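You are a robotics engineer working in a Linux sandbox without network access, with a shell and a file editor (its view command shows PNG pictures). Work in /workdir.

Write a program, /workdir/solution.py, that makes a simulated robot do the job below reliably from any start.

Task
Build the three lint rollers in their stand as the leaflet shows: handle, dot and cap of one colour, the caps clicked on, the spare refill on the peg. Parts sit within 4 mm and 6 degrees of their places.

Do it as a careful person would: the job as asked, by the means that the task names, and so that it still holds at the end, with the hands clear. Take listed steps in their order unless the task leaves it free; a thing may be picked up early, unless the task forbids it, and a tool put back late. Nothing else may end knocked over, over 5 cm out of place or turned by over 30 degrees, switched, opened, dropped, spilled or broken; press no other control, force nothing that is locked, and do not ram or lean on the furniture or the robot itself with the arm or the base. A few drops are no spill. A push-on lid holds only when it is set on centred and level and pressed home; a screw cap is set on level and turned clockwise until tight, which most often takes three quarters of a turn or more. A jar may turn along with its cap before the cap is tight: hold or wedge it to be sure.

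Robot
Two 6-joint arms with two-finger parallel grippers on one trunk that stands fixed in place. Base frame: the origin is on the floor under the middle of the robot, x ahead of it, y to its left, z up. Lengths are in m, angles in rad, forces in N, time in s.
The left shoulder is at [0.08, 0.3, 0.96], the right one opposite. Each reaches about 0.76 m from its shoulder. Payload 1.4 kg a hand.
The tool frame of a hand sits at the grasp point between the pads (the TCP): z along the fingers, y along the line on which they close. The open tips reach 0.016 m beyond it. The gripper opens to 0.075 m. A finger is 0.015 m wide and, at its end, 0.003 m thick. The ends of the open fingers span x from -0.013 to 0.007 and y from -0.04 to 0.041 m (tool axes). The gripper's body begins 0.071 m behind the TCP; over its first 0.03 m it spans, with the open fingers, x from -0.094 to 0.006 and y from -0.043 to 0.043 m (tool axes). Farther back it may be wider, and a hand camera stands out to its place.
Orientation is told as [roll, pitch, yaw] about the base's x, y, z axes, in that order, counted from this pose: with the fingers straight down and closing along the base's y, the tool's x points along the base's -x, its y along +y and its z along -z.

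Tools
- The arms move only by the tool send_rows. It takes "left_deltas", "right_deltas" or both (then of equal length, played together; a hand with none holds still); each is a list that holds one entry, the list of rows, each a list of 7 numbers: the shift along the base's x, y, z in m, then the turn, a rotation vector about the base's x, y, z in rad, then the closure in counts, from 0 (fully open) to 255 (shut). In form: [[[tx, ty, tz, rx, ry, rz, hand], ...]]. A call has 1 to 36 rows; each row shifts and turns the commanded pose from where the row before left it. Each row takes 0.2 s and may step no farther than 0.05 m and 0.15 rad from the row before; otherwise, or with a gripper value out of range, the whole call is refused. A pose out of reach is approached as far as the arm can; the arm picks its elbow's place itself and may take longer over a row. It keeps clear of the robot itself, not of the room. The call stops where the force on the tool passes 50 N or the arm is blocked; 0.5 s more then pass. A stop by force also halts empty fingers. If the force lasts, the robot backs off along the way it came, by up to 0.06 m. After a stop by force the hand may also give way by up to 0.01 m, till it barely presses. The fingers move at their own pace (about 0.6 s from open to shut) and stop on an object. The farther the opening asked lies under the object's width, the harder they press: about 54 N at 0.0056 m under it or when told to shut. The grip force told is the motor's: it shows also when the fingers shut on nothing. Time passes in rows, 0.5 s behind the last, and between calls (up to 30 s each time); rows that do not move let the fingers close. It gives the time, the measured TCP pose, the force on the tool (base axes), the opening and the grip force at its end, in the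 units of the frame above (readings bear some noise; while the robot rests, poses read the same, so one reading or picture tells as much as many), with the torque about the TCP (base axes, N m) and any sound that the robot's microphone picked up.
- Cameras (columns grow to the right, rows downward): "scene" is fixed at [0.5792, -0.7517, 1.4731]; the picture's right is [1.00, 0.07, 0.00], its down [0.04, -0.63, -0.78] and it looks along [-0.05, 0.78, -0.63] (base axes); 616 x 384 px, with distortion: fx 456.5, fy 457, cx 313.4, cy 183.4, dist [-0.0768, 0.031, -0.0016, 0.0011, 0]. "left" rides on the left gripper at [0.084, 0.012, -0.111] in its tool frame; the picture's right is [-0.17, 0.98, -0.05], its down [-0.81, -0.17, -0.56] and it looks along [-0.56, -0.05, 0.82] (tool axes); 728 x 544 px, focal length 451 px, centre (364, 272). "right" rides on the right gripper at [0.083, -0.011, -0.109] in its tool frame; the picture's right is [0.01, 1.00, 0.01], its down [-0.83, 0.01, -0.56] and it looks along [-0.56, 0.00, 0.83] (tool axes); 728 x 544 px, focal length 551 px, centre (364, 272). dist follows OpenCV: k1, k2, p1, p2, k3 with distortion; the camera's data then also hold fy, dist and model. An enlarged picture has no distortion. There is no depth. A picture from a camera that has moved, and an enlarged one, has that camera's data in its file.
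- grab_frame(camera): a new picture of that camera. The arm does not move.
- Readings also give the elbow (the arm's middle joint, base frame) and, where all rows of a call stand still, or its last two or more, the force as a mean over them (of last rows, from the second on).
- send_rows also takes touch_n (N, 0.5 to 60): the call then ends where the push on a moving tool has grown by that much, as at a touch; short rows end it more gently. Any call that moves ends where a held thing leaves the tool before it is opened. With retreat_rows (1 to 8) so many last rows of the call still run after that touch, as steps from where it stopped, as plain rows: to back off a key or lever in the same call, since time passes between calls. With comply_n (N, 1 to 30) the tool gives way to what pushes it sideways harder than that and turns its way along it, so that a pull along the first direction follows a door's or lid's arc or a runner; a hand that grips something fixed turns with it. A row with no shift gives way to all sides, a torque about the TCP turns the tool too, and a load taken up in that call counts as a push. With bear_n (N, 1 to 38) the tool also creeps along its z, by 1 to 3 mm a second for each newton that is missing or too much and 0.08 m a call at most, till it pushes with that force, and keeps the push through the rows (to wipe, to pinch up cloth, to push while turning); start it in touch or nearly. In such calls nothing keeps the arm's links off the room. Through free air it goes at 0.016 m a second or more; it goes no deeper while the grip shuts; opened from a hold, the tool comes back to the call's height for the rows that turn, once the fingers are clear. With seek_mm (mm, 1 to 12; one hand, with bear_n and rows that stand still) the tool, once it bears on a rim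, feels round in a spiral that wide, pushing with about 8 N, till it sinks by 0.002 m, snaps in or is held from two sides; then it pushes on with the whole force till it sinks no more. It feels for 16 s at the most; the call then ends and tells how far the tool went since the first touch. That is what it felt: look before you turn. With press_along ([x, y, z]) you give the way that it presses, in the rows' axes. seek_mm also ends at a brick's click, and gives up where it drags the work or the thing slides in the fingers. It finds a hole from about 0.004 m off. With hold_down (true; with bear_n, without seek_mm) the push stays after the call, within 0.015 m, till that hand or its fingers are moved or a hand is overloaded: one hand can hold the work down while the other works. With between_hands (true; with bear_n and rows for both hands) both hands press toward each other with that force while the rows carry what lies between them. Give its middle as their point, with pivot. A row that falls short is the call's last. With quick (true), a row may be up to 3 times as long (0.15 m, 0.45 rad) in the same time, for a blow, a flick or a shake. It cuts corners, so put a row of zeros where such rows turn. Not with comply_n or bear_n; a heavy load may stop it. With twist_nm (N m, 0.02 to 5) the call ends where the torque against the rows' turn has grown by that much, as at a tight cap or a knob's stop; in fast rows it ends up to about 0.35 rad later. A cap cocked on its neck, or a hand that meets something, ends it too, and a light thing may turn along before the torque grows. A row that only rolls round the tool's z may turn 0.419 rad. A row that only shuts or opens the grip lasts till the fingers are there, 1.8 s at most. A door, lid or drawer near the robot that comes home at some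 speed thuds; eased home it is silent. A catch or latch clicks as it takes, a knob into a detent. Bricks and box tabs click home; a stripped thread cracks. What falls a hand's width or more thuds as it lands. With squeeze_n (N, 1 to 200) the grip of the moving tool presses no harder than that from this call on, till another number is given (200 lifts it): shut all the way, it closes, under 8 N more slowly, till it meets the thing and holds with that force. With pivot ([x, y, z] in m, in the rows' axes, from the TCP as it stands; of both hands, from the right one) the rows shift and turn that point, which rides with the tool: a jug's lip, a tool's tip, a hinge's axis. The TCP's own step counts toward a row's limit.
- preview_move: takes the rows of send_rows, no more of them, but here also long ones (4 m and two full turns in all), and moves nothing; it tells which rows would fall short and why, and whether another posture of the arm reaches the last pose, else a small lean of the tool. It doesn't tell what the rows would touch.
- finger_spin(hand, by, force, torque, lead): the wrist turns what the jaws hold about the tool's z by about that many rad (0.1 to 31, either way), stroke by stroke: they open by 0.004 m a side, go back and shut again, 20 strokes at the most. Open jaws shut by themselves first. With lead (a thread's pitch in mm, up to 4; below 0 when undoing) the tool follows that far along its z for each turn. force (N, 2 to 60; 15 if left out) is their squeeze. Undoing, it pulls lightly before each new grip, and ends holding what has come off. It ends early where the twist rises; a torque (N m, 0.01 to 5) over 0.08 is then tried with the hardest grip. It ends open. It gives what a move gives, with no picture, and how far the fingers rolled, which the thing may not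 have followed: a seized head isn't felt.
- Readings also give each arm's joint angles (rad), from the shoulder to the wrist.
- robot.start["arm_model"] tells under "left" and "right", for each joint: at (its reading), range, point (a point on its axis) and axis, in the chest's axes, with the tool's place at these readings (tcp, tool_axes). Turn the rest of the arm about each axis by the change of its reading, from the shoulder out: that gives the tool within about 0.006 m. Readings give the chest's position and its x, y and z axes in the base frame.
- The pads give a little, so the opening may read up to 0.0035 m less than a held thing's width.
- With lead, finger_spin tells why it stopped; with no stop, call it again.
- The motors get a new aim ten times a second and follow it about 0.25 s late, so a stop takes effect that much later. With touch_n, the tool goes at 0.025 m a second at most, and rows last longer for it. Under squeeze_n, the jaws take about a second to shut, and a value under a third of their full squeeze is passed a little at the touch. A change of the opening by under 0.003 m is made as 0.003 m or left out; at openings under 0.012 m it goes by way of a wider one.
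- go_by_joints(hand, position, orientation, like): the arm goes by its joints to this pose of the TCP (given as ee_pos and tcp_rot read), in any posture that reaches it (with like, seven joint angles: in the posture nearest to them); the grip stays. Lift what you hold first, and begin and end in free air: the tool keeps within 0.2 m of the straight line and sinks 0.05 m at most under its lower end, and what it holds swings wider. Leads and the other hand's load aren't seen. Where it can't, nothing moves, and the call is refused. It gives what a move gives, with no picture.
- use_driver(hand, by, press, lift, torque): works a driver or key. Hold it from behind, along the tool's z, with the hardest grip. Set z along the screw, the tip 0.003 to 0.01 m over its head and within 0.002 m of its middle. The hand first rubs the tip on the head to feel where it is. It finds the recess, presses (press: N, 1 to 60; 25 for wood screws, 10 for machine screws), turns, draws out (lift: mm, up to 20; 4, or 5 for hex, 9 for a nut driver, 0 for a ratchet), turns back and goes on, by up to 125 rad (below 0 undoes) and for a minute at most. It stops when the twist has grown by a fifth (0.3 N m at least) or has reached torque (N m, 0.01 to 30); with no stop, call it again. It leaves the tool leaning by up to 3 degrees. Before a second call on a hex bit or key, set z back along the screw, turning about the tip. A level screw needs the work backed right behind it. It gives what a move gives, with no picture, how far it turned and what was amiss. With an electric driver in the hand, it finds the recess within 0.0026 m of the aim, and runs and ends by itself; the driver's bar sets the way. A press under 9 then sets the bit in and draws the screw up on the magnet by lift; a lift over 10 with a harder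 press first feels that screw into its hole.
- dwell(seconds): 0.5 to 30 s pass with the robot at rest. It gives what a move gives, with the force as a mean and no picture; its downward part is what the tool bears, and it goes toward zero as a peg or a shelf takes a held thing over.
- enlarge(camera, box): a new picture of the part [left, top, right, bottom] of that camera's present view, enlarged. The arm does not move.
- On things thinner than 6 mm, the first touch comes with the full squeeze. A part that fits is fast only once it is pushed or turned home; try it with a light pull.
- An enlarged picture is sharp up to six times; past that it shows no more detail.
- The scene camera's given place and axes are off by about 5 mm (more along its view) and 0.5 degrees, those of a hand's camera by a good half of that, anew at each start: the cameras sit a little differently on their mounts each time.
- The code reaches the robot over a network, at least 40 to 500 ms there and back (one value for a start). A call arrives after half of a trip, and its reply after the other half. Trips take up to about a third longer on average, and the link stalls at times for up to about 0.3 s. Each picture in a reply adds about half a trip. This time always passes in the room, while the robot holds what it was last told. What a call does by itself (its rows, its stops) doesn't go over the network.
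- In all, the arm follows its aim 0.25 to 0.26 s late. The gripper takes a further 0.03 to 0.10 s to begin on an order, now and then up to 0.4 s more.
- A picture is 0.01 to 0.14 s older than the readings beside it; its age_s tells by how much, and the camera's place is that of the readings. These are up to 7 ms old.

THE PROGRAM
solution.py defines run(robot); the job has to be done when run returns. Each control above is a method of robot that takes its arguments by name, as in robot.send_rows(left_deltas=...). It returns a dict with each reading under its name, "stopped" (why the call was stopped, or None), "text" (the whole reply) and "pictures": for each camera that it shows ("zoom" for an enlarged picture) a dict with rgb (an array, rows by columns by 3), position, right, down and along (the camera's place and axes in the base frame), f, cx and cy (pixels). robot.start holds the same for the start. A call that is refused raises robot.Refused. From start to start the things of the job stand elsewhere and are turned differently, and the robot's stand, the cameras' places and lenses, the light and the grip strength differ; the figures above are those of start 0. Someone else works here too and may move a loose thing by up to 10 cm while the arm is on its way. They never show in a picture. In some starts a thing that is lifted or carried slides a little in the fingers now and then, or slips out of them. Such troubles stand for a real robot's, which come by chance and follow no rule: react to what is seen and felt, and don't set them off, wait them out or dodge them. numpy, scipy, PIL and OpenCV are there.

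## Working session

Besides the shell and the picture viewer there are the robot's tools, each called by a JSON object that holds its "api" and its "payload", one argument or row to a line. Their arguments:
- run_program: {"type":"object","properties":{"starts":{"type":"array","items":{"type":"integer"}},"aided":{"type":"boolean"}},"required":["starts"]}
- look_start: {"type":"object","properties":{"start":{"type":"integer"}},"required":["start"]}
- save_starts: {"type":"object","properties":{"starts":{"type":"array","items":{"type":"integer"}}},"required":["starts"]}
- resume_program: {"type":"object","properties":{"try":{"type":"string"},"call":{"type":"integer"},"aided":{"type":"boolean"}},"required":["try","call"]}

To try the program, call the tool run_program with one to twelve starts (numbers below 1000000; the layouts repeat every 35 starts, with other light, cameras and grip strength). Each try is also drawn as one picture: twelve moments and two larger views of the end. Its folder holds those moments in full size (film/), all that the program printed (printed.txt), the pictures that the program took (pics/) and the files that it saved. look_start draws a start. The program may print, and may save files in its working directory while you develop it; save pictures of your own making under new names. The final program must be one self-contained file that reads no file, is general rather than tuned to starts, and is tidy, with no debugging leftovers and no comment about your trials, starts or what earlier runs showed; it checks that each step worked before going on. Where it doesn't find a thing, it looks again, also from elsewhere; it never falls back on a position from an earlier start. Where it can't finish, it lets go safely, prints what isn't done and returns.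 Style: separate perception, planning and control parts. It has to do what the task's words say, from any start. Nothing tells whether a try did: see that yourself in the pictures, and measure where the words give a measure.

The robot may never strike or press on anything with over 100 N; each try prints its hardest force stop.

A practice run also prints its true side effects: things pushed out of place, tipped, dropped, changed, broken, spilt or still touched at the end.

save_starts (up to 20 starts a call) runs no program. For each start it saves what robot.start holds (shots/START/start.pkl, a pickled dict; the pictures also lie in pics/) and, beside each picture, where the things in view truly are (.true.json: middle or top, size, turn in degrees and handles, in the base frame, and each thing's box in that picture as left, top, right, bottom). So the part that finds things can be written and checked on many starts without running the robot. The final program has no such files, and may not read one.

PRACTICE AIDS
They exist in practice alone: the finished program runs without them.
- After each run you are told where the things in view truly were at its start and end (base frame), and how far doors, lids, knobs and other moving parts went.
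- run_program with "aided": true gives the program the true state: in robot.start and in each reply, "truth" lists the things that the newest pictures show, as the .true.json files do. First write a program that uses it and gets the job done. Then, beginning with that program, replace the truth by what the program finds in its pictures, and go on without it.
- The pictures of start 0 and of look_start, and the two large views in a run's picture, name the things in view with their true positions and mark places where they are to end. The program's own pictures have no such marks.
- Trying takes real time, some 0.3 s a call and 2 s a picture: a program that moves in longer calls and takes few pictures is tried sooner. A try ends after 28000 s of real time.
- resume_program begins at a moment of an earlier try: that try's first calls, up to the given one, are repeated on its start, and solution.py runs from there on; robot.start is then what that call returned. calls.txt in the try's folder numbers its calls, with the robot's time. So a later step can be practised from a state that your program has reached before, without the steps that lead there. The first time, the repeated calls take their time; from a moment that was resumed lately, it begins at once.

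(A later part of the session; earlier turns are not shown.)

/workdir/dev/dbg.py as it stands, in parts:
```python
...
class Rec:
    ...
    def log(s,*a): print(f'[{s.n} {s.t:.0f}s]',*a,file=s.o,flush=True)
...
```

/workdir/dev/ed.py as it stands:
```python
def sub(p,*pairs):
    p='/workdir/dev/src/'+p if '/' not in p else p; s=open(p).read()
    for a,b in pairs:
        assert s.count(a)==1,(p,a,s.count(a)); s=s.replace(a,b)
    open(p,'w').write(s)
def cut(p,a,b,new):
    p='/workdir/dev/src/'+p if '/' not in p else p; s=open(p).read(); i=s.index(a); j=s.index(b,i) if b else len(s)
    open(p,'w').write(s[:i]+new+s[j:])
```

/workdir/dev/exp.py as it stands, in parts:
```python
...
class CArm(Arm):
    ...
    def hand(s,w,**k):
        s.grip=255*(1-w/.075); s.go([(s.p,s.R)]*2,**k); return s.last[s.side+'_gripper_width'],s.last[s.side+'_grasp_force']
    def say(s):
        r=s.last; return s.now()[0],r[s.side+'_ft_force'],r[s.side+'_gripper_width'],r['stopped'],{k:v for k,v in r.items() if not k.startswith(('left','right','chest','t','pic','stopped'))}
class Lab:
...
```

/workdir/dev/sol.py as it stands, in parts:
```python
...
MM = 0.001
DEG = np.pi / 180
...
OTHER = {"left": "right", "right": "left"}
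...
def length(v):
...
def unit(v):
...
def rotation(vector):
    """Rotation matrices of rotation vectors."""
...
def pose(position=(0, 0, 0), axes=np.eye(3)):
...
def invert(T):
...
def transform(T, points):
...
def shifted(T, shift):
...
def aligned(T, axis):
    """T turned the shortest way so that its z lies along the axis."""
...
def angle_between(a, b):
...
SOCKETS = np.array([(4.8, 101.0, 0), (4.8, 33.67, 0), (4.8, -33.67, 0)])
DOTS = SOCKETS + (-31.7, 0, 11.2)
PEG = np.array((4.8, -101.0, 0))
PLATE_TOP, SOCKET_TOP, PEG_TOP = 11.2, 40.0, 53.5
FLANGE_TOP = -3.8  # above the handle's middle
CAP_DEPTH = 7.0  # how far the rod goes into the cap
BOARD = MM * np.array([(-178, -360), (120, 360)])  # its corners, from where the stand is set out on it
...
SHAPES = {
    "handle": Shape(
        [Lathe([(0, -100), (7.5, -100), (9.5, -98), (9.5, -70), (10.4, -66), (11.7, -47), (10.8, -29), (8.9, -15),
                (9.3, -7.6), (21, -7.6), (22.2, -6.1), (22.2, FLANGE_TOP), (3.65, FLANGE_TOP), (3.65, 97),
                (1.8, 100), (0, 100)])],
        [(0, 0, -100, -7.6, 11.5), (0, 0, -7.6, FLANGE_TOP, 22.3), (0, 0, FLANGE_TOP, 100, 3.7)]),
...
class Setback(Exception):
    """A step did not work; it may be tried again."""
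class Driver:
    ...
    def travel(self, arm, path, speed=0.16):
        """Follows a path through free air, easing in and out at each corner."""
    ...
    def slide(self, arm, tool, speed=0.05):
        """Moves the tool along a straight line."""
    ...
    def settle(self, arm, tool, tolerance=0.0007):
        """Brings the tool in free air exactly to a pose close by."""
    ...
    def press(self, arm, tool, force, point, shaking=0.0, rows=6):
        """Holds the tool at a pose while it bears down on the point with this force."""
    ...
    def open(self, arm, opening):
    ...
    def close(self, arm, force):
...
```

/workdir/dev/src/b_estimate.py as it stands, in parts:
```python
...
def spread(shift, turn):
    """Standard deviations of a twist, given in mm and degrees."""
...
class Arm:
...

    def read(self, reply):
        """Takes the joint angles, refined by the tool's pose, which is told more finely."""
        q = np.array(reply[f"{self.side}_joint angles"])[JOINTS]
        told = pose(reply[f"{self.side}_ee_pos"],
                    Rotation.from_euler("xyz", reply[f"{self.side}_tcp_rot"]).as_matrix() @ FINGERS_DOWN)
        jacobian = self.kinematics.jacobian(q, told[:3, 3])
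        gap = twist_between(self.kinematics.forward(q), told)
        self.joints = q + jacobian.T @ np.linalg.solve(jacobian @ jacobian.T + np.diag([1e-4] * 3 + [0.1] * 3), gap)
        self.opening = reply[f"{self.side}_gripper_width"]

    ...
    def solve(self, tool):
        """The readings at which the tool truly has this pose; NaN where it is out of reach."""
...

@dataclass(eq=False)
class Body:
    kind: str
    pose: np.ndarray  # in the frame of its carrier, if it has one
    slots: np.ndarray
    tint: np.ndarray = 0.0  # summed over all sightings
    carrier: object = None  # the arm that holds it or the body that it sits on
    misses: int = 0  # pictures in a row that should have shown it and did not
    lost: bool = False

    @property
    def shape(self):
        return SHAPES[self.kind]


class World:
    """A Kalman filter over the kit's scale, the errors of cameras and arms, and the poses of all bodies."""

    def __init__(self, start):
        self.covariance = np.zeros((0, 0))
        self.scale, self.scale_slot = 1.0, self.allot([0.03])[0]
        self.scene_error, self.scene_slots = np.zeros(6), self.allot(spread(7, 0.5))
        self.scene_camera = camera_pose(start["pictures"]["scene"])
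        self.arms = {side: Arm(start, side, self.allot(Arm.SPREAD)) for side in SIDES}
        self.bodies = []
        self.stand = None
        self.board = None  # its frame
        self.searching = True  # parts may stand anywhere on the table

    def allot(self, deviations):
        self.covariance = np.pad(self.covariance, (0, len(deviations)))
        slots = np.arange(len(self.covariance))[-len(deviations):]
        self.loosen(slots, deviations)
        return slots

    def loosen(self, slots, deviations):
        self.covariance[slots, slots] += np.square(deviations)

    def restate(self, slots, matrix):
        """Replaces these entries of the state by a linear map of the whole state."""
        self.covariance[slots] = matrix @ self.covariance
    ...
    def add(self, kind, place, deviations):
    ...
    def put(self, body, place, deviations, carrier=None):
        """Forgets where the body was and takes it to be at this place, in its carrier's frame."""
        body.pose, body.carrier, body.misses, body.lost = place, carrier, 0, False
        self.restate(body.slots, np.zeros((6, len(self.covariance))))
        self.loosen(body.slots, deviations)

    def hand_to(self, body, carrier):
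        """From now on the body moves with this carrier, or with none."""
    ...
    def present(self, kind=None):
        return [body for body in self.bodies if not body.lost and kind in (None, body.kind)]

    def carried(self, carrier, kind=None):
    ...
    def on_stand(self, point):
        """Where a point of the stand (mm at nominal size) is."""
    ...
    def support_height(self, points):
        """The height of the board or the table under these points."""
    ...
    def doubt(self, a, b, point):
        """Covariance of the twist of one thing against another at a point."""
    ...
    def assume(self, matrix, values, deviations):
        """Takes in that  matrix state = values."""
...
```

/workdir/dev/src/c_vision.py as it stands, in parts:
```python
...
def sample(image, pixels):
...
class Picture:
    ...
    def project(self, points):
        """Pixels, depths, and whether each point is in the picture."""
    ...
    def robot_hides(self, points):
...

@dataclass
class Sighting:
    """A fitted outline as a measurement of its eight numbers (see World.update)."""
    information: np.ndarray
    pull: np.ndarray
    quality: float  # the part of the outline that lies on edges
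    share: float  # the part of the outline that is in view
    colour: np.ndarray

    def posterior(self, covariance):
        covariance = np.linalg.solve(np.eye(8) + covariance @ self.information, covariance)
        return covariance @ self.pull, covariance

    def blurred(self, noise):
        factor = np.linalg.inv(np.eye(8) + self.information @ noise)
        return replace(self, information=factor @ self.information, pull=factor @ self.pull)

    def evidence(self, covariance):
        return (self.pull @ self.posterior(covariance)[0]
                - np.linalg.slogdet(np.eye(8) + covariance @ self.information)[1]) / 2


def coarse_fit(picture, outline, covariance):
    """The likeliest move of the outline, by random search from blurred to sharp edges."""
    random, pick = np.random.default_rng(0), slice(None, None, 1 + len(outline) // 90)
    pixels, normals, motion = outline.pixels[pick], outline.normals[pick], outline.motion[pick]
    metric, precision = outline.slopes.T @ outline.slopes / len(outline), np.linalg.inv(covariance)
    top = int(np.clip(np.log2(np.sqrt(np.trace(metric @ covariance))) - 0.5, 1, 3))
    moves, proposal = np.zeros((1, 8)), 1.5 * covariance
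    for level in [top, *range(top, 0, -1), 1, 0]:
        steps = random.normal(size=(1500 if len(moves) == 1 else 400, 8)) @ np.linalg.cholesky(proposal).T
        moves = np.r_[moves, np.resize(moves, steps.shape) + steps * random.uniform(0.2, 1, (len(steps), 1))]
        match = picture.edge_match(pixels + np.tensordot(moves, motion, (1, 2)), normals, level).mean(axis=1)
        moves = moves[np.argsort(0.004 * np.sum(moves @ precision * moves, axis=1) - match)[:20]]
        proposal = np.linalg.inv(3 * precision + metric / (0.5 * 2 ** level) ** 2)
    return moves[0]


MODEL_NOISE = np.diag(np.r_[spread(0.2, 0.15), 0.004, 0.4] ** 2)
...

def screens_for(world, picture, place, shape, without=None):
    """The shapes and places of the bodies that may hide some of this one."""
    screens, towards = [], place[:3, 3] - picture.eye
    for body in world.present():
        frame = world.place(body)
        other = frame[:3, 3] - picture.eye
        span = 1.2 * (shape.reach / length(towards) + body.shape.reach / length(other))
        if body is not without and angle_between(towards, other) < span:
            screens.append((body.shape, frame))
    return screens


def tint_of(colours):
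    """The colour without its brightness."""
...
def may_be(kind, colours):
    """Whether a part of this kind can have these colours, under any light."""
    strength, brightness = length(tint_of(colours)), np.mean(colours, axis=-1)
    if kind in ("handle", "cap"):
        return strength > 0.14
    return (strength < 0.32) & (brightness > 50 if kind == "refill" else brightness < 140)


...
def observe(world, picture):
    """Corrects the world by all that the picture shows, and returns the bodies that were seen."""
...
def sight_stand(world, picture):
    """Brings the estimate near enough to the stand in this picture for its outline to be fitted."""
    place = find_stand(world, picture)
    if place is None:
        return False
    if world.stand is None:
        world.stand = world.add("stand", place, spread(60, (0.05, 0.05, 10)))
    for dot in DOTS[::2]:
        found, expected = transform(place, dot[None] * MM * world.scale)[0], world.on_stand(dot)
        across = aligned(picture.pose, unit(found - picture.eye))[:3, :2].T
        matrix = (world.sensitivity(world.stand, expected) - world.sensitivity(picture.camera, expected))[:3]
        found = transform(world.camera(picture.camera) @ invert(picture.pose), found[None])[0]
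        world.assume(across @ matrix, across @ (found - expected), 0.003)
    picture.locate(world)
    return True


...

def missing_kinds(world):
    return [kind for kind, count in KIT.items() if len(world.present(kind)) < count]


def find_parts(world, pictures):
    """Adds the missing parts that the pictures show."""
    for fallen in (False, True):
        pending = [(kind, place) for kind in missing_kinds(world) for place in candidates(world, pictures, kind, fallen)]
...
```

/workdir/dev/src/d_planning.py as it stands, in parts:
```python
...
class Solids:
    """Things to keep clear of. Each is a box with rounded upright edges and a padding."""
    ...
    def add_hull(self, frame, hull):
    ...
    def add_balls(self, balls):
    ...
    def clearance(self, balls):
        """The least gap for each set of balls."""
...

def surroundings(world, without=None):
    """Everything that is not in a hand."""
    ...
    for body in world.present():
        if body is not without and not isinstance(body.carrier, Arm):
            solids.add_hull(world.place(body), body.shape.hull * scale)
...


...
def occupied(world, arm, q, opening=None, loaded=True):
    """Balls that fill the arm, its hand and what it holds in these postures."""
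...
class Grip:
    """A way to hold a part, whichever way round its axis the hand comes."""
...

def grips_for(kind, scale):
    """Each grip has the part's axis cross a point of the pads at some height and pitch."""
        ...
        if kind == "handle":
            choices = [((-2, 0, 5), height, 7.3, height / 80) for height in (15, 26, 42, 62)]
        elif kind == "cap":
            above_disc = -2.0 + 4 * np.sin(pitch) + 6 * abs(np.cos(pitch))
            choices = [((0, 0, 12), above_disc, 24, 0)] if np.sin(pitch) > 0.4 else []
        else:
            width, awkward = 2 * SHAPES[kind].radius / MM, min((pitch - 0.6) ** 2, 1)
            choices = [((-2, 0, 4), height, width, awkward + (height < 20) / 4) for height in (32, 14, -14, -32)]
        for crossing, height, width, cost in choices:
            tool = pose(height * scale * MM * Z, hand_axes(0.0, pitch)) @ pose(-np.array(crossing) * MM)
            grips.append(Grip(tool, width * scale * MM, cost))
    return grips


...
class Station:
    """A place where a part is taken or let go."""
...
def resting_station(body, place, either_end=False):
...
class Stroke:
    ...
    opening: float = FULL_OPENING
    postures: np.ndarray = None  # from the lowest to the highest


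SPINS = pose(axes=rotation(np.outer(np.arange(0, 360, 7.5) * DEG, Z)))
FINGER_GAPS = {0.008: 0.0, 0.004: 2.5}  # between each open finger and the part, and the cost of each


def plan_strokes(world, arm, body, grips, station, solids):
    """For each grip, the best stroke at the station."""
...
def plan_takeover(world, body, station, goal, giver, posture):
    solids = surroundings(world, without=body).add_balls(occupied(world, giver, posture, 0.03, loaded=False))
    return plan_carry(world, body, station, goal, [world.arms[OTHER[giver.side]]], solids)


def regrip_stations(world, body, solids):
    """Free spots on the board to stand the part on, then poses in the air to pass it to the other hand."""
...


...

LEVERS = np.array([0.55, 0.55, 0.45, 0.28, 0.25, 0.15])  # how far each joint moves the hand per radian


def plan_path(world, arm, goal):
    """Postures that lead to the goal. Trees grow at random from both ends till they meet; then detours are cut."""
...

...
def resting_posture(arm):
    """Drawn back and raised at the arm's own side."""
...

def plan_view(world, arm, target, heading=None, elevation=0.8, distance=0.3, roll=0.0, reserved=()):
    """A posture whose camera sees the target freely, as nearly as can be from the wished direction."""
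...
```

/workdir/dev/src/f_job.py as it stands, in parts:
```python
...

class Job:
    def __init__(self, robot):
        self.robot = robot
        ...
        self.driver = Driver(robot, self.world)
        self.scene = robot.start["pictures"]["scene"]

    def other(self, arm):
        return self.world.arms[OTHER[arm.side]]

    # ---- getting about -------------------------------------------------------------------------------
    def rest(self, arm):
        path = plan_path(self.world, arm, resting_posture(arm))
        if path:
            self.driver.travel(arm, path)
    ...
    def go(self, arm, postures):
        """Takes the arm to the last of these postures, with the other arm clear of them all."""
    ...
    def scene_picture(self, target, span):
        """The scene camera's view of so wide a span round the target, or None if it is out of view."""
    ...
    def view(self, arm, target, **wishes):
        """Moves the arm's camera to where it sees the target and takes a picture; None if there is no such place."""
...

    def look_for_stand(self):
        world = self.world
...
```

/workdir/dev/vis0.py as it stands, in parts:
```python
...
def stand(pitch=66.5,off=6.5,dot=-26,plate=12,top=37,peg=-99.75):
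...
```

```bash
cd /workdir/dev && python3 - <<'EOF'
from ed import *
sub('b_estimate.py',("    lost: bool = False\n",""),
("body.pose, body.carrier, body.misses, body.lost = place, carrier, 0, False","body.pose, body.carrier, body.misses = place, carrier, 0"),
("if not body.lost and kind in","if kind in"))
sub('c_vision.py',
('''        world.stand = world.add("stand", place, spread(60, (0.05, 0.05, 10)))
''','''        world.stand = world.add("stand", place, spread(60, (0.05, 0.05, 10)))
    elif world.stand.misses and not world.searching:
        world.stand.pose = pose([*place[:2, 3], world.stand.pose[2, 3]], place[:3, :3])
        world.loosen(world.stand.slots, spread((20, 20, 0), (0, 0, 5)))
'''))
open('src/c_vision.py','a').write('''

def dot_tints(world, pictures):
    """The tints of the stand's three dots."""
    dots = np.array([world.on_stand(dot) for dot in DOTS])
    total = 0
    for picture in pictures:
        pixels, _, shown = picture.project(dots)
        total += (shown & ~picture.robot_hides(dots))[:, None] * tint_of(sample(picture.rgb, pixels[None])[0])
    return unit(total)


def parts_by_dot(world, kind, tints):
    """Shares out the known parts of a kind among the dots so that the colours agree best."""
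    parts = world.present(kind)
    dots = max(itertools.permutations(range(len(tints)), len(parts)),
               key=lambda order: sum(unit(part.tint) @ tints[dot] for part, dot in zip(parts, order)))
    return dict(zip(dots, parts))
''')
sub('d_planning.py',
("def surroundings(world, without=None):","def surroundings(world, without=()):"),
("if body is not without and not","if body not in without and not"),
("surroundings(world, without=body).add_balls","surroundings(world, [body]).add_balls"))
cut('d_planning.py','def regrip_stations','LEVERS =','''def between_arms(world):
    return np.mean([arm.kinematics.points[1] for arm in world.arms.values()], axis=0) + (0.35, 0, 0.09)


def free_spots(world, body, solids):
    """Stations on the board where the part can be stood, those between the arms first."""
    grid = np.mgrid[tuple(slice(low + 0.035, high - 0.035, 0.01) for low, high in BOARD.T * world.scale)]
    spots = transform(world.board, np.pad(grid.reshape(2, -1).T, ((0, 0), (0, 1))))
    spots[:, 2] = world.support_height(spots)
    ring = np.r_[rotation(np.outer(np.arange(12) * np.pi / 6, Z)) @ X * 0.04, [np.zeros(3)]] + 0.015 * Z
    spots = spots[solids.clearance(np.pad(spots[:, None] + ring, ((0, 0), (0, 0), (0, 1)))) > 0.011]
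    while len(spots):
        spot = spots[length(spots - between_arms(world)).argmin()]
        spots = spots[length(spots - spot) > 0.07]
        yield resting_station(body, pose(spot + body.shape.top * world.scale * Z), body.kind != "cap")


def passing_places(world):
    """Stations in the air where a part can go from hand to hand."""
    for tilt, ahead in itertools.product((0, 45, -45, 90, -90, 135, -135, 180), (0.05, 0.12)):
        yield Station(pose(between_arms(world) + ahead * X, rotation(tilt * DEG * X)), 0.06, in_air=True)


REGRIP_COST = 3.0
GOOD_ENOUGH = 5.5


def plan_route(world, body, goal, regrip=True, ignored=()):
    """The first carry of the cheapest way to the goal, straight or with one change of grip."""
    solids = surroundings(world, [body, *ignored])
    held = isinstance(body.carrier, Arm)
    source = None if held else resting_station(body, world.place(body))
    arms = [body.carrier] if held else world.arms.values()
    takes = plan_takes(world, body, source, arms, solids)
    best = plan_carry(world, body, takes, goal, solids)
    spots = free_spots(world, body, solids) if body.kind != "handle" else ()
    for station in itertools.chain(itertools.islice(spots, 10), passing_places(world)) if regrip else ():
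        if best.cost < GOOD_ENOUGH:
            break
        first = plan_carry(world, body, takes, station, solids)
        first.cost += REGRIP_COST + station.in_air * (1 if body.kind == "handle" else 3)
        if first.cost < best.cost:
            if station.in_air:
                first.cost += plan_takeover(world, body, station, goal, first.arm, first.put.postures[0]).cost
            else:
                retakes = plan_takes(world, body, station, world.arms.values(), solids)
                first.cost += plan_carry(world, body, retakes, goal, solids).cost
            best = min(best, first, key=lambda carry: carry.cost)
    return best


def plan_clearing(world, body, goal):
    """The route that the part would have but for its neighbours, and a carry that takes one of these away."""
    others = [other for other in world.carried(None) if other not in (body, world.stand)]
    route, best = plan_route(world, body, goal, ignored=others), Carry(np.inf)
    for other in others if route.arm else ():
        swept = occupied(world, route.arm, route.take.postures, route.take.opening)
        if Solids().add_hull(other.pose, other.shape.hull * world.scale).clearance(swept).min() < 0.005:
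            solids = surroundings(world, [other])
            takes = plan_takes(world, other, resting_station(other, other.pose), world.arms.values(), solids)
            spots = [spot for spot in free_spots(world, other, solids) if length((spot.pose - body.pose)[:3, 3]) > 0.24]
            best = min([best] + [plan_carry(world, other, takes, spot, solids) for spot in spots[:5]],
                       key=lambda carry: carry.cost)
    return route, best


def plan_next(world, parts, goal):
    """The carry to do next so that one of these parts gets to the goal."""
    best = min((plan_route(world, part, goal, regrip=False) for part in parts), key=lambda carry: carry.cost)
    if best.cost > GOOD_ENOUGH:
        best = min((plan_route(world, part, goal) for part in parts), key=lambda carry: carry.cost)
    for part in parts:
        if best.cost > GOOD_ENOUGH + REGRIP_COST and part.carrier is None:
            route, clearing = plan_clearing(world, part, goal)
            if route.cost + clearing.cost + 1 < best.cost:
                return clearing
    if best.arm is None:  # lying parts roll aside when a finger comes between them
        lying = [part for part in world.carried(None) if abs(part.pose[2, 2]) < 0.5]
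        best = min((plan_route(world, part, goal, ignored=lying) for part in parts), key=lambda carry: carry.cost)
    return best


''')
cut('d_planning.py','@dataclass\nclass Carry','def between_arms','''@dataclass
class Carry:
    """One arm takes a part, unless it holds it already, and lets it go elsewhere."""
    cost: float
    body: Body = None
    arm: Arm = None
    grip: Grip = None
    take: Stroke = None
    put: Stroke = None


def plan_takes(world, body, station, arms, solids):
    """All the ways to begin a carry at the station, or with the part in hand if there is no station."""
    if station is None:
        return [Carry(0.0, body, body.carrier, Grip(invert(body.pose), body.carrier.opening))]
    grips = grips_for(body.kind, world.scale)
    return [Carry(grip.cost + take.cost, body, arm, grip, take) for arm in arms
            for grip, take in zip(grips, plan_strokes(world, arm, body, grips, station, solids)) if take.cost < np.inf]


def plan_carry(world, body, takes, goal, solids):
    """The cheapest way to end one of these carries at the goal."""
    best = Carry(np.inf)
    for arm in world.arms.values():
        begun = [carry for carry in takes if carry.arm is arm and carry.cost < best.cost]
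        for carry, put in zip(begun, plan_strokes(world, arm, body, [carry.grip for carry in begun], goal, solids)):
            if carry.cost + put.cost < best.cost:
                best = replace(carry, cost=carry.cost + put.cost, put=put)
    return best


def plan_takeover(world, body, station, goal, giver, posture):
    solids = surroundings(world, [body]).add_balls(occupied(world, giver, posture, 0.03, loaded=False))
    takes = plan_takes(world, body, station, [world.arms[OTHER[giver.side]]], solids)
    return plan_carry(world, body, takes, goal, surroundings(world, [body]))


''')
sub('d_planning.py',
('''def grips_for(kind, scale):''','''GRIP_WIDTHS = {"handle": 7.3 * MM, "drum": 34.8 * MM, "refill": 45.2 * MM, "cap": 24 * MM}


def grips_for(kind, scale):'''),
("height, 7.3, height / 80)","height, height / 80)"),("above_disc, 24, 0)","above_disc, 0)"),
("width, awkward = 2 * SHAPES[kind].radius / MM, min((pitch - 0.6) ** 2, 1)","awkward = min((pitch - 0.6) ** 2, 1)"),
("height, width, awkward +","height, awkward +"),("for crossing, height, width, cost in","for crossing, height, cost in"),
("Grip(tool, width * scale * MM, cost)","Grip(tool, GRIP_WIDTHS[kind] * scale, cost)"),
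('''@dataclass
class Stroke:''','''@dataclass(eq=False)
class Seat:
    """Where one part belongs. Lengths are in mm at the kit's nominal size."""
    name: str
    kind: str
    middle: np.ndarray  # of the seated part, in the frame of the stand or of its handle
    travel: float  # from the first touch till it is home
    dot: int = None  # whose colour the part has to have
    handle: "Seat" = None
    after: "Seat" = None
    part: Body = None
    done: bool = False

    def base(self, world):
        return self.handle.part if self.handle else world.stand

    def place(self, world):
        return world.place(self.base(world)) @ pose(self.middle * MM * world.scale)

    def station(self, world):
        if self.kind == "handle":
            return Station(self.place(world), 0.1, (0.002, 0.01))
        if self.kind == "cap":
            return Station(self.place(world), 0.035, pressed=True)
        releases = (0.002, 0.012, 0.025, 0.045) if self.handle else (0.002, 0.012, 0.025)
        return Station(self.place(world), (self.travel + 20) * MM * world.scale, releases, either_end=True)


def leaflet_steps():
    """The seats in the order in which the leaflet fills them."""
    handles, drums, refills, caps = [], [], [], []
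    for dot, where in enumerate(("left", "middle", "right")):
        handle = Seat(f"the {where} handle", "handle", SOCKETS[dot] + (PLATE_TOP + 100) * Z, SOCKET_TOP - PLATE_TOP, dot)
        handles.append(handle)
        drums.append(Seat(f"the {where} drum", "drum", (FLANGE_TOP + 48) * Z, 100 - FLANGE_TOP, None, handle, handle))
        refills.append(Seat(f"the {where} refill", "refill", (FLANGE_TOP + 48) * Z, 96, None, handle, drums[-1]))
        caps.append(Seat(f"the {where} cap", "cap", (107.7 - CAP_DEPTH) * Z, CAP_DEPTH, dot, handle, refills[-1]))
    spare = Seat("the spare refill", "refill", PEG + (PLATE_TOP + 48) * Z, PEG_TOP - PLATE_TOP)
    return handles + drums + refills + caps + [spare]


@dataclass
class Stroke:'''),
('''    postures: np.ndarray = None  # from the lowest to the highest
''','''    postures: np.ndarray = None  # from the lowest to the highest

    def part_at(self, place):
        """The part's planned pose, brought to a place that has been measured since."""
        axis = place[:3, 2] * np.sign(place[:3, 2] @ self.part[:3, 2])
        return aligned(pose(place[:3, 3], self.part[:3, :3]), axis)
'''))
cut('f_job.py','    def look_for_stand',None,'''    def look(self, *arms):
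        """Takes a picture with each of these hands where it is. Returns the bodies that were seen."""
        return [body for arm in arms for body in observe(self.world, self.picture(arm))]

    def look_from_afar(self, target, span):
        picture = self.scene_picture(target, span)
        return observe(self.world, picture) if picture else []

    def free_arm_near(self, point):
        arms = [arm for arm in self.world.arms.values() if not self.world.carried(arm)]
        return min(arms, key=lambda arm: length(arm.kinematics.points[0] - point))

    def view_round(self, arm, target, turn, **wishes):
        """A view that is turned by so much from the arm's own direction to the target."""
        towards = target - arm.kinematics.points[0]
        return self.view(arm, target, heading=np.arctan2(towards[1], towards[0]) + turn, **wishes)

    def look_for_stand(self):
        world = self.world
        for ahead, aside, arm in itertools.product((0.11, 0, 0.23), (0, 0.15), world.arms.values()):
            self.rest(self.other(arm))
            target = between_arms(world) + (ahead, aside * np.sign(arm.kinematics.points[1, 1]), -0.3)
            picture = self.view(arm, target, elevation=1.0, distance=0.42)
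            if picture and sight_stand(world, picture) and world.stand in observe(world, picture):
                return
        raise Setback("the stand is nowhere to be seen")

    def calibrate(self):
        """Looks at the stand from many postures, which tells the errors of the arms and their cameras."""
        world, pictures = self.world, []
        self.look_for_stand()
        for arm in world.arms.values():
            self.rest(self.other(arm))
            for turn, elevation, roll, distance in CALIBRATION_VIEWS:
                picture = self.view_round(arm, world.stand.pose[:3, 3], turn, elevation=elevation, roll=roll,
                                          distance=distance)
                if picture:
                    if np.trace(world.doubt(world.stand, arm.side, world.stand.pose[:3, 3])[:3, :3]) > 0.008 ** 2:
                        sight_stand(world, picture)
                    pictures += [picture] * len(observe(world, picture))
                    world.board = world.stand.pose
        self.tints = dot_tints(world, pictures[len(pictures) // 2:])

    def search(self, near=None):
        """Looks for the missing parts: round a point first, if one is given, then all over the table."""
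        world, pictures = self.world, []
        rounds = [[(near, turn, 1.05) for turn in (0.5, 0, -0.5)]] if near is not None else []
        for sign, elevation, size in ((1, 1.05, 1), (-1, 0.8, 1.4)):
            rounds.append([(transform(world.board, size * np.array([[x, y, 0]]))[0], sign * turn, elevation)
                           for x, y, turn in SURVEY_VIEWS])
        for views in rounds:
            for arm in world.arms.values():
                self.rest(arm)
            world.searching = True
            for arm, group in itertools.groupby(views, lambda view: self.free_arm_near(view[0])):
                for target, turn, elevation in group:
                    self.keep(pictures, self.view_round(arm, target, turn, elevation=elevation, distance=0.42))
                self.rest(arm)
            for target, _, _ in views[1::4]:
                self.keep(pictures, self.scene_picture(target, 0.42))
            find_parts(world, pictures)
            world.searching = False
            if not missing_kinds(world):
                return

    def keep(self, pictures, picture):
        if picture:
            observe(self.world, picture)
            pictures.append(picture)

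    def is_there(self, body):
        """Looks at a body from up to three sides."""
        target = self.world.place(body)[:3, 3]
        arm = self.free_arm_near(target)
        for turn, elevation in ((0, 0.9), (0.6, 0.6), (-0.6, 1.1)):
            picture = self.view_round(arm, target, turn, elevation=elevation, distance=0.3)
            if picture and body in observe(self.world, picture):
                return True
            self.rest(self.other(arm))
        return False

    def check(self, bodies):
        """Makes sure that these bodies are where they are thought to be, or finds them anew."""
        for body in bodies:
            if not self.is_there(body):
                if body is self.world.stand:
                    self.look_for_stand()
                else:
                    self.lose(body)
                raise Setback(f"a {body.kind} is no longer where it was")

    def lose(self, body):
        self.last_seen = self.world.place(body)[:3, 3] * [1, 1, 0] + self.world.board[2, 3] * Z
        self.world.bodies.remove(body)

    # ---- handling ------------------------------------------------------------------------------------

    def holds(self, arm, body):
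        return abs(arm.opening + 0.001 - GRIP_WIDTHS[body.kind] * self.world.scale) < 0.004

    def withdraw(self, arm, stroke):
        """Goes back to the top of the stroke, the way that the hand came."""
        for _ in range(3):
            tool = arm.tool()
            rise = (arm.tool(stroke.postures[-1]) - tool)[:3, 3] @ stroke.up
            try:
                return self.driver.slide(arm, shifted(tool, rise * stroke.up), 0.06)
            except Setback as setback:
                print(setback)

    def grasp(self, carry):
        """Comes down round the part, looking as it goes, and shuts the fingers on it."""
        world, driver, arm, body, stroke = self.world, self.driver, carry.arm, carry.body, carry.take

        def tool_at(height):
            return shifted(stroke.part_at(world.place(body)) @ carry.grip.tool, height * stroke.up)

        driver.slide(arm, tool_at(0.035))
        if body not in self.look(arm) and body.misses:
            raise Setback(f"the {body.kind} is not seen between the fingers")
        driver.settle(arm, tool_at(0.035), 0.0015)
        driver.slide(arm, tool_at(0.003), 0.035)
        driver.settle(arm, tool_at(0), 0.0012)
        driver.close(arm, SQUEEZE[body.kind])
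        if not self.holds(arm, body):
            driver.open(arm, stroke.opening)
            body.misses += 1
            raise Setback(f"the fingers missed the {body.kind}")
        world.hand_to(body, arm)
        world.centre_in_hand(body)

    def take(self, carry):
        world, arm, body, stroke = self.world, carry.arm, carry.body, carry.take
        self.driver.open(arm, stroke.opening)
        self.go(arm, stroke.postures)
        self.look_from_afar(body.pose[:3, 3], 0.3)
        self.look(arm)
        doubtful = [other for other in world.carried(None) if other.misses and length((other.pose - body.pose)[:3, 3]) < 0.25]
        if doubtful:
            self.check(doubtful)
            self.go(arm, stroke.postures)
        if length((world.place(body) - stroke.part)[:3, 3]) > 0.006:
            raise Setback(f"the {body.kind} has shifted")
        try:
            self.grasp(carry)
        finally:
            self.withdraw(arm, stroke)
        self.look_at_held(body)

    def look_at_held(self, body, *more_arms):
        """Measures how the part lies in the fingers."""
        arm = body.carrier
        if not self.holds(arm, body):
            raise Setback(f"the {body.kind} slipped out of the fingers")
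        if body not in self.look(arm, *more_arms):
            self.world.loosen(body.slots, spread((8, 1, 8), (2, 12, 2)))
            self.look(arm, *more_arms)

    def set_down(self, carry):
        arm, body, stroke = carry.arm, carry.body, carry.put
        self.go(arm, stroke.postures)
        self.look_at_held(body)
        tool = stroke.part @ invert(body.pose)
        try:
            self.driver.slide(arm, shifted(tool, 0.012 * Z))
            self.driver.settle(arm, shifted(tool, 0.01 * Z), 0.0015)
            self.driver.slide(arm, shifted(tool, -0.002 * Z), 0.02)
            self.driver.open(arm, stroke.opening)
            self.world.put(body, stroke.part, spread(3, 1))
        finally:
            self.withdraw(arm, stroke)

    def hand_over(self, carry, goal):
        world, giver, body = self.world, carry.arm, carry.body
        self.go(giver, carry.put.postures[::-1])
        self.look_at_held(body)
        station = replace(carry.put.station, pose=world.place(body))
        takeover = plan_takeover(world, body, station, goal, giver, giver.joints)
        if takeover.arm is None:
            raise Setback(f"the other hand cannot take the {body.kind}")
        self.driver.open(takeover.arm, takeover.take.opening)
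        path = plan_path(world, takeover.arm, takeover.take.postures[-1])
        if not path:
            raise Setback(f"the other hand cannot get to the {body.kind}")
        self.driver.travel(takeover.arm, path)
        self.look_at_held(body, takeover.arm)
        try:
            self.grasp(takeover)
        except Setback:
            self.withdraw(takeover.arm, takeover.take)
            raise
        self.driver.open(giver, carry.put.opening)
        self.withdraw(giver, carry.put)
        self.rest(giver)

    # ---- assembling ----------------------------------------------------------------------------------

    def offset(self, seat, body):
        """Where the part's lower end is, from its seated place and in the seat's axes."""
        place = invert(seat.place(self.world)) @ self.world.place(body)
        return place[:3, 3] + (Z - place[:3, 2] * np.sign(place[2, 2])) * body.shape.top * self.world.scale

    def tool_over(self, seat, carry, height, aside=(0, 0)):
        """The tool's pose that has the held part so high over its seat."""
        return carry.put.part_at(seat.place(self.world) @ pose((*aside, height))) @ invert(carry.body.pose)

    def start_into(self, seat, carry):
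        """Lines the held part up with its seat by sight and eases its end in."""
        world, driver, arm, body, watcher = self.world, self.driver, carry.arm, carry.body, self.other(carry.arm)
        entry = seat.travel * MM * world.scale
        mouth = (seat.place(world) @ pose((entry - body.shape.top * world.scale) * Z))[:3, 3]
        side = -np.sign(watcher.kinematics.points[0, 1])
        for attempt, aside in enumerate(MM * np.array([(0, 0), (0, 0), (1.5, 0), (-1.5, 0), (0, 1.5), (0, -1.5)])):
            if attempt < 2:
                reserved = [carry.put.postures[-1], carry.put.postures[0], arm.solve(self.tool_over(seat, carry, entry))]
                self.keep([], self.view(watcher, mouth, heading=side * (1.05, 0.7)[attempt], distance=0.27,
                                        elevation=(0.35, 0.6)[attempt], reserved=reserved))
                self.look_at_held(body)
                if seat.base(world).misses > 1 and world.stand.misses:
                    raise Setback("the stand is not seen")
                driver.slide(arm, self.tool_over(seat, carry, entry + 0.008))
                self.look_from_afar(mouth, 0.25)
            for _ in range(4):
                driver.settle(arm, self.tool_over(seat, carry, entry + 0.006, aside))
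                self.look_at_held(body, watcher)
                if length(self.offset(seat, body)[:2] - aside) < 0.0009:
                    break
            depth = min(entry + 0.003, 0.015)
            driver.slide(arm, self.tool_over(seat, carry, entry - depth, aside), 0.012)
            if self.offset(seat, body)[2] < entry - depth / 2:
                return
            driver.slide(arm, self.tool_over(seat, carry, entry + 0.008, aside), 0.03)
        raise Setback(f"{seat.name} does not go in")

    def press_home(self, seat, arm, body):
        """Bears down on the held part, harder step by step, till a cap clicks or another part is down."""
        tool, point, gap = arm.tool(), self.world.place(body)[:3, 3], self.offset(seat, body)[2]
        home = shifted(tool, -gap * Z)
        try:
            for force in PRESS_STEPS if body.kind == "cap" else PRESS_STEPS[:2]:
                if self.has_clicked(body) if body.kind == "cap" else self.offset(seat, body)[2] < 0:
                    break
                self.driver.press(arm, home, force, point, shaking=0.7)
        finally:
            self.driver.press(arm, home, 0, point, shaking=1)

    def has_clicked(self, cap):
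        return "snap" in self.driver.sounds or "click" in self.driver.sounds

    def insert(self, seat, carry):
        world, arm, body, stroke = self.world, carry.arm, carry.body, carry.put
        self.go(arm, stroke.postures)
        self.driver.sounds = ""
        try:
            self.start_into(seat, carry)
            if body.kind == "cap":
                self.press_home(seat, arm, body)
            else:
                self.driver.slide(arm, self.tool_over(seat, carry, stroke.release), 0.04)
            self.driver.open(arm, stroke.opening)
        finally:
            self.leave(seat, carry.arm, body, stroke)

    def leave(self, seat, arm, body, stroke):
        """Draws the hand back from a seat, and sees where the part is if the hand no longer has it."""
        world, height = self.world, max(self.offset(seat, body)[2], 0)
        if body.kind == "cap" and self.has_clicked(body):
            self.driver.open(arm, stroke.opening)
        self.withdraw(arm, stroke)
        world.loosen(world.stand.slots, spread((0.5, 0.5, 0), (0, 0, 0.2)))
        if self.holds(arm, body):
            return
        if seat.handle:
            world.loosen(seat.base(world).slots, spread((1, 1, 0), 0.6))
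        for rise in (0, height):
            world.put(body, pose(seat.middle * MM * world.scale + rise * Z), spread((1, 1, 4), 1), seat.base(world))
            if body in self.look(self.other(arm)) or self.is_there(body):
                seat.part = body
                seat.done = self.is_seated(seat) and (body.kind != "cap" or self.has_clicked(body))
                return
        self.lose(body)

    def is_seated(self, seat):
        tilt = angle_between(self.world.place(seat.part)[:3, 2], Z)
        return length(self.offset(seat, seat.part)) < 0.003 and min(tilt, np.pi - tilt) < 4.5 * DEG

    def reseat(self, seat):
        """Grips a part that is on its seat but not home, and presses it down."""
        world, body = self.world, seat.part
        station = replace(seat.station(world), pose=world.place(body), releases=(0.0,), either_end=False)
        takes = plan_takes(world, body, station, world.arms.values(), surroundings(world, [body]))
        if not takes:
            raise Setback(f"{seat.name} cannot be gripped again")
        carry = min(takes, key=lambda take: take.cost)
        self.driver.open(carry.arm, carry.take.opening)
        self.go(carry.arm, carry.take.postures)
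        self.driver.sounds = ""
        try:
            self.grasp(carry)
            self.press_home(seat, carry.arm, body)
        finally:
            self.driver.open(carry.arm, carry.take.opening)
            seat.part = None
            self.leave(seat, carry.arm, body, carry.take)

    def parts_for(self, seat):
        """The parts that may go on the seat; only the one in hand, if there is one."""
        parts = [part for part in self.world.present(seat.kind) if not isinstance(part.carrier, Body)]
        if seat.dot is not None:
            parts = [part for part in parts if part is parts_by_dot(self.world, seat.kind, self.tints).get(seat.dot)]
        return [part for part in parts if part.carrier] or parts

    def advance(self, seat):
        """Does the next thing that brings a part to the seat."""
        world = self.world
        for arm in world.arms.values():
            for body in world.carried(arm):
                if not self.holds(arm, body):
                    self.lose(body)
        if seat.part:
            return self.reseat(seat)
        self.check([body for body in world.carried(None) if body.misses > 1])
        if self.last_seen is not None or not self.parts_for(seat):
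            near, self.last_seen = self.last_seen, None
            self.search(near)
        if not self.parts_for(seat):
            raise Impasse("its part is nowhere to be seen")
        goal = seat.station(world)
        carry = plan_next(world, self.parts_for(seat), goal)
        if carry.arm is None:
            raise Impasse("no way was found to bring its part there")
        if carry.take:
            self.take(carry)
            if carry.body in self.parts_for(seat):
                return None
        if carry.put.station is goal:
            return self.insert(seat, carry)
        return self.hand_over(carry, goal) if carry.put.station.in_air else self.set_down(carry)

    def fill(self, seat):
        for _ in range(MOVES_PER_SEAT):
            try:
                self.advance(seat)
            except Setback as setback:
                print(f"{seat.name}: {setback}")
                if isinstance(setback, Impasse):
                    return
            if seat.done:
                return

    def run(self):
        self.calibrate()
        self.search()
        for seat in self.seats:
            if seat.after is None or seat.after.done:
                self.fill(seat)
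        for arm in self.world.arms.values():
            self.rest(arm)
        print("Not done:", [seat.name for seat in self.seats if not seat.done])


def run(robot):
    Job(robot).run()
''')
sub('f_job.py',('''class Job:
''','''# Turn from the arm's own direction, elevation and roll (rad), distance (m).
CALIBRATION_VIEWS = ((0, 0.9, 0, 0.42), (0.5, 1.0, 0.7, 0.34), (-0.5, 1.0, -0.7, 0.34), (-0.6, 0.6, 1.2, 0.33),
                     (0, 0.5, 0, 0.36), (0.6, 0.6, -1.2, 0.33), (0, 1.2, 0, 0.25))
# A point in the board's frame (m) and the turn from the arm's own direction (rad).
SURVEY_VIEWS = ((0.12, -0.25, 0.4), (0.04, -0.27, 0), (0.12, -0.25, -0.4), (-0.08, -0.27, -0.5), (-0.1, -0.12, 0.3),
                (0.04, -0.03, 0), (-0.1, 0.05, 0), (-0.08, 0.17, -0.3), (0.04, 0.17, -0.4), (-0.05, 0.27, 0),
                (-0.05, 0.27, 0.5))
SQUEEZE = {"handle": 200, "drum": 40, "refill": 20, "cap": 200}  # N; 200 is the gripper's all
PRESS_STEPS = (6, 12, 18, 23, 28, 33, 38)  # N
MOVES_PER_SEAT = 14


class Impasse(Setback):
    """A setback after which trying again is of no use."""


class Job:
'''),
('''        self.scene = robot.start["pictures"]["scene"]
''','''        self.scene = robot.start["pictures"]["scene"]
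        self.seats = leaflet_steps()
        self.tints = None  # of the dots
        self.last_seen = None  # the point on the table under a part that has just been lost
'''),
('''        path = plan_path(self.world, arm, resting_posture(arm))
''','''        if length(resting_posture(arm) - arm.joints) < 0.15:
            return True
        path = plan_path(self.world, arm, resting_posture(arm))
'''))
sub('c_vision.py',('''        world.stand = world.add("stand", place, spread(60, (0.05, 0.05, 10)))
''','''        world.stand, world.board = world.add("stand", place, spread(60, (0.05, 0.05, 10))), place
'''))
sub('b_estimate.py',('''    def read(self, reply):
        """Takes new readings.''','''    def centre_in_hand(self, body):
        """Shutting fingers bring a part's axis into the plane midway between them."""
        self.loosen(body.slots, spread((1, 4, 1), 3))
        axis, middle = body.pose[:3, 2], body.pose[:3, 3]
        lever = -(middle @ axis) * axis
        matrix = np.zeros((2, len(self.covariance)))
        matrix[:, body.slots] = [[*Y, *np.cross(lever, Y)], [0, 0, 0, *np.cross(axis, Y)]]
        self.assume(matrix, -np.array([(middle + lever)[1], axis[1]]), [0.6 * MM, 1 * DEG])

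    def read(self, reply):
        """Takes new readings.'''))
EOF
cat > h2.py <<'EOF'
import sys; sys.path.insert(0,'/workdir/dev')
import hook
def run(robot): hook.run(robot,globals())
EOF
cat > hook.py <<'EOF'
import dbg,numpy as np,cv2,os,time,traceback
def run(robot,G):
    np.set_printoptions(suppress=True,precision=3,linewidth=220)
    r=dbg.Rec(robot); Job=G['Job']; job=Job(r); w=job.world; os.makedirs('ov',exist_ok=True); G['print']=lambda *a:r.log('PRINT',*a); Arm=G['Arm']; length=G['length']
    nm=lambda b:b.kind[0]+str((b.slots[0]-67)//6)
    def wrap(cls,name,pre=None,post=None):
        f=cls[name] if isinstance(cls,dict) else getattr(cls,name)
        def g(*a,**k):
            if pre: pre(*a,**k)
            x=f(*a,**k)
            if post: post(x,*a,**k)
            return x
        if isinstance(cls,dict): cls[name]=g
        else: setattr(cls,name,g)
    st={}
    def pre_obs(w,p): st['m']={b:(b.misses,b.pose) for b in w.bodies}; st['q']=[]
    wrap(G,'fit',post=lambda x,*a:st.setdefault('q',[]).append(x.quality) if x and x.quality<.6 else 0)
    def post_obs(seen,w,p):
        im=cv2.cvtColor(p.rgb,cv2.COLOR_RGB2BGR).copy(); miss=[b for b in w.bodies if b.misses>st['m'][b][0]]
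        mv=[f"{nm(b)}:{length((b.pose-st['m'][b][1])[:3,3])*1e3:.1f}mm,{np.degrees(G['angle_between'](b.pose[:3,2],st['m'][b][1][:3,2])):.1f}d" for b in seen if length((b.pose-st['m'][b][1])[:3,3])>.002 or G['angle_between'](b.pose[:3,2],st['m'][b][1][:3,2])>.03]
        for b in seen+miss:
            P=w.place(b); o=G['Outline'](p,b.shape,P,w.scale,G['screens_for'](w,p,P,b.shape,b),8)
            for u in o.pixels: cv2.circle(im,tuple(np.round(u*16).astype(int)),12 if b in seen else 24,(255,0,255) if b in seen else (0,0,255),-1,cv2.LINE_AA,4)
        cv2.putText(im,f'{r.n} {p.camera}',(5,25),0,.9,(0,255,255),2); cv2.imwrite(f'ov/{r.n:04d}.jpg',im)
        r.log('   pic',p.camera,' '.join(map(nm,seen)),*(['MISS',' '.join(map(nm,miss)),np.round(st['q'],2)] if miss else []),*(['MOVED',*mv] if mv else []))
    wrap(G,'observe',pre_obs,post_obs)
    pit=lambda T:np.degrees(np.arctan2(-T[2,2],-T[2,0]))
    def post_plan(c,w,parts,goal):
        r.log('  plan',f"{nm(c.body)} {c.arm.side} cost {c.cost:.1f} take {c.take and round(float(c.take.cost),1)} put {c.put.cost:.1f} pitch {pit(c.put.part@c.grip.tool):.0f} h {c.grip.tool[2,3]*1e3:.0f} rel {c.put.release} {'GOAL' if c.put.station is goal else 'AIR' if c.put.station.in_air else 'TABLE'}" if c.arm else 'NONE')
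    wrap(G,'plan_next',post=post_plan)
    wrap(G,'plan_path',post=lambda x,*a:x or r.log('  NOPATH',a[1].side))
    wrap(G,'plan_view',post=lambda x,*a,**k:x is None and r.log('  NOVIEW',a[1].side))
    wrap(G,'find_parts',post=lambda x,*a:r.log('found',' '.join(f'{nm(b)}{w.place(b)[:3,3]}' for b in w.carried(None)),'missing',G['missing_kinds'](w),'scale',round(w.scale,3)))
    wrap(Job,'fill',lambda s,seat:r.log('FILL',seat.name),lambda x,s,seat:r.log('DONE' if seat.done else 'FAILED',seat.name,seat.part and (s.offset(seat,seat.part)*1e3).round(1)))
    for n in('grasp','set_down','hand_over','reseat','is_there','search','start_into'): wrap(Job,n,lambda s,*a,n=n:r.log('  '+n,nm(a[0]) if n=='is_there' else ''))
    wrap(Job,'offset',post=lambda x,*a:r.log('    offset',(x*1e3).round(1)))
    D=G['Driver']
    err=lambda a,T:((a.tool()-T)[:3,3]*1e3).round(1)
    wrap(D,'settle',post=lambda x,s,a,T,*k:r.log('    settle',err(a,T)))
    wrap(D,'slide',post=lambda x,s,a,T,*k:r.log('    slide',err(a,T),'F',s.reply[a.side+'_ft_force']))
    wrap(D,'travel',post=lambda x,s,a,p,*k:r.log('    travel',a.side,len(p),err(a,a.tool(p[-1])),*(['FAR'] if length(err(a,a.tool(p[-1])))>12 else [])))
    wrap(D,'press',post=lambda x,s,a,T,F,*k,**kk:r.log('    press',F,err(a,T),'F',s.reply[a.side+'_ft_force']))
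    wrap(D,'close',post=lambda x,s,a,F:r.log('    close',a.opening,s.reply[a.side+'_grasp_force']))
    t0=time.time(); c0=time.process_time()
    try: job.run()
    except BaseException: r.log(traceback.format_exc()); raise
    finally: r.log('END real',round(time.time()-t0),'cpu',round(time.process_time()-c0),'done',sum(s.done for s in job.seats))
EOF
python3 build.py h2.py; python3 -c "import sol"
```

```text
(no output)
```

{"api": "run_program", "payload": {
  "starts": [0,6],
  "aided": true
}}

```text
start 0: the program ran to its end; ended at 2312 s after 789 calls; force stops 0; side effects: none; picture: runs/012_start0/film.png
truly, at the start (base frame, m): orange roller handle middle [0.511, 0.278, 0.769], turned -88.0 degrees; roller drum middle [0.471, -0.151, 0.792], turned 138.0 degrees; lint refill middle [0.496, -0.252, 0.792], turned -40.0 degrees; teal roller handle middle [0.514, 0.205, 0.769], turned -88.0 degrees; roller drum middle [0.543, -0.178, 0.792], turned -132.0 degrees; lint refill middle [0.529, -0.302, 0.792], turned 165.0 degrees; blue roller handle middle [0.508, 0.352, 0.769], turned -88.0 degrees; roller drum middle [0.721, -0.189, 0.786], turned 168.0 degrees; lint refill middle [0.569, -0.255, 0.792], turned -124.0 degrees; lint refill middle [0.691, -0.284, 0.792], turned 43.0 degrees; orange end cap middle [0.42, -0.085, 0.751], turned -150.0 degrees; teal end cap middle [0.444, 0.022, 0.751], turned 123.0 degrees; blue end cap middle [0.484, 0.134, 0.751], turned 90.0 degrees; label middle [0.533, 0.51, 0.813], turned -88.0 degrees; folded blue t-shirt middle [0.571, -0.476, 0.767]; folded blue t-shirt middle [0.564, -0.471, 0.747]
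truly, at the end (base frame, m): orange roller handle middle [0.573, 0.129, 0.857], turned -72.0 degrees; lint refill middle [0.572, 0.129, 0.902], turned -7.0 degrees; teal roller handle middle [0.575, 0.06, 0.857], turned -77.0 degrees; lint refill middle [0.576, 0.059, 0.902], turned 158.0 degrees; blue roller handle middle [0.578, -0.008, 0.857], turned -126.0 degrees; roller drum middle [0.578, -0.008, 0.902], turned -152.0 degrees; lint refill middle [0.582, -0.076, 0.804], turned -86.0 degrees; lint refill middle [0.577, -0.009, 0.902], turned 75.0 degrees; orange end cap middle [0.573, 0.129, 0.96], turned -127.0 degrees; teal end cap middle [0.575, 0.06, 0.96], turned 131.0 degrees; blue end cap middle [0.484, 0.132, 0.751], turned 95.0 degrees; label middle [0.533, 0.51, 0.813], turned -88.0 degrees; folded blue t-shirt middle [0.571, -0.476, 0.767]; folded blue t-shirt middle [0.564, -0.471, 0.747]

start 6: the program ran to its end; ended at 2141 s after 777 calls; force stops 0; side effects: none; picture: runs/012_start6/film.png
truly, at the start (base frame, m): orange roller handle middle [0.499, 0.257, 0.772], turned -94.0 degrees; roller drum middle [0.533, -0.285, 0.796], turned 106.0 degrees; lint refill middle [0.489, -0.342, 0.796], turned -38.0 degrees; teal roller handle middle [0.494, 0.183, 0.772], turned -94.0 degrees; roller drum middle [0.61, -0.263, 0.796], turned 97.0 degrees; lint refill middle [0.543, -0.21, 0.796], turned -77.0 degrees; blue roller handle middle [0.508, 0.324, 0.769], turned -100.0 degrees; roller drum middle [0.468, -0.27, 0.796], turned 49.0 degrees; lint refill middle [0.458, -0.21, 0.796], turned -160.0 degrees; lint refill middle [0.627, -0.317, 0.796], turned 104.0 degrees; orange end cap middle [0.389, -0.071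, 0.754], turned 56.0 degrees; teal end cap middle [0.394, 0.044, 0.754], turned -126.0 degrees; blue end cap middle [0.445, 0.107, 0.754], turned 31.0 degrees; folded blue t-shirt middle [0.457, -0.507, 0.769]; folded blue t-shirt middle [0.451, -0.502, 0.75]; roller parts board middle [0.501, -0.003, 0.756], turned -94.0 degrees
truly, at the end (base frame, m): orange roller handle middle [0.544, 0.099, 0.862], turned -78.0 degrees; lint refill middle [0.528, -0.11, 0.808], turned 18.0 degrees; teal roller handle middle [0.539, 0.029, 0.862], turned -71.0 degrees; lint refill middle [0.538, 0.029, 0.907], turned -38.0 degrees; blue roller handle middle [0.533, -0.04, 0.862], turned -107.0 degrees; lint refill middle [0.544, 0.099, 0.907], turned -120.0 degrees; lint refill middle [0.534, -0.039, 0.907], turned 153.0 degrees; orange end cap middle [0.544, 0.099, 0.966], turned 63.0 degrees; teal end cap middle [0.539, 0.029, 0.966], turned -85.0 degrees; blue end cap middle [0.533, -0.04, 0.966], turned 34.0 degrees; label middle [0.548, 0.48, 0.816], turned -94.0 degrees; folded blue t-shirt middle [0.457, -0.507, 0.769]; folded blue t-shirt middle [0.451, -0.502, 0.75]; label feeder middle [0.603, 0.476, 0.777], turned -94.0 degrees
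```

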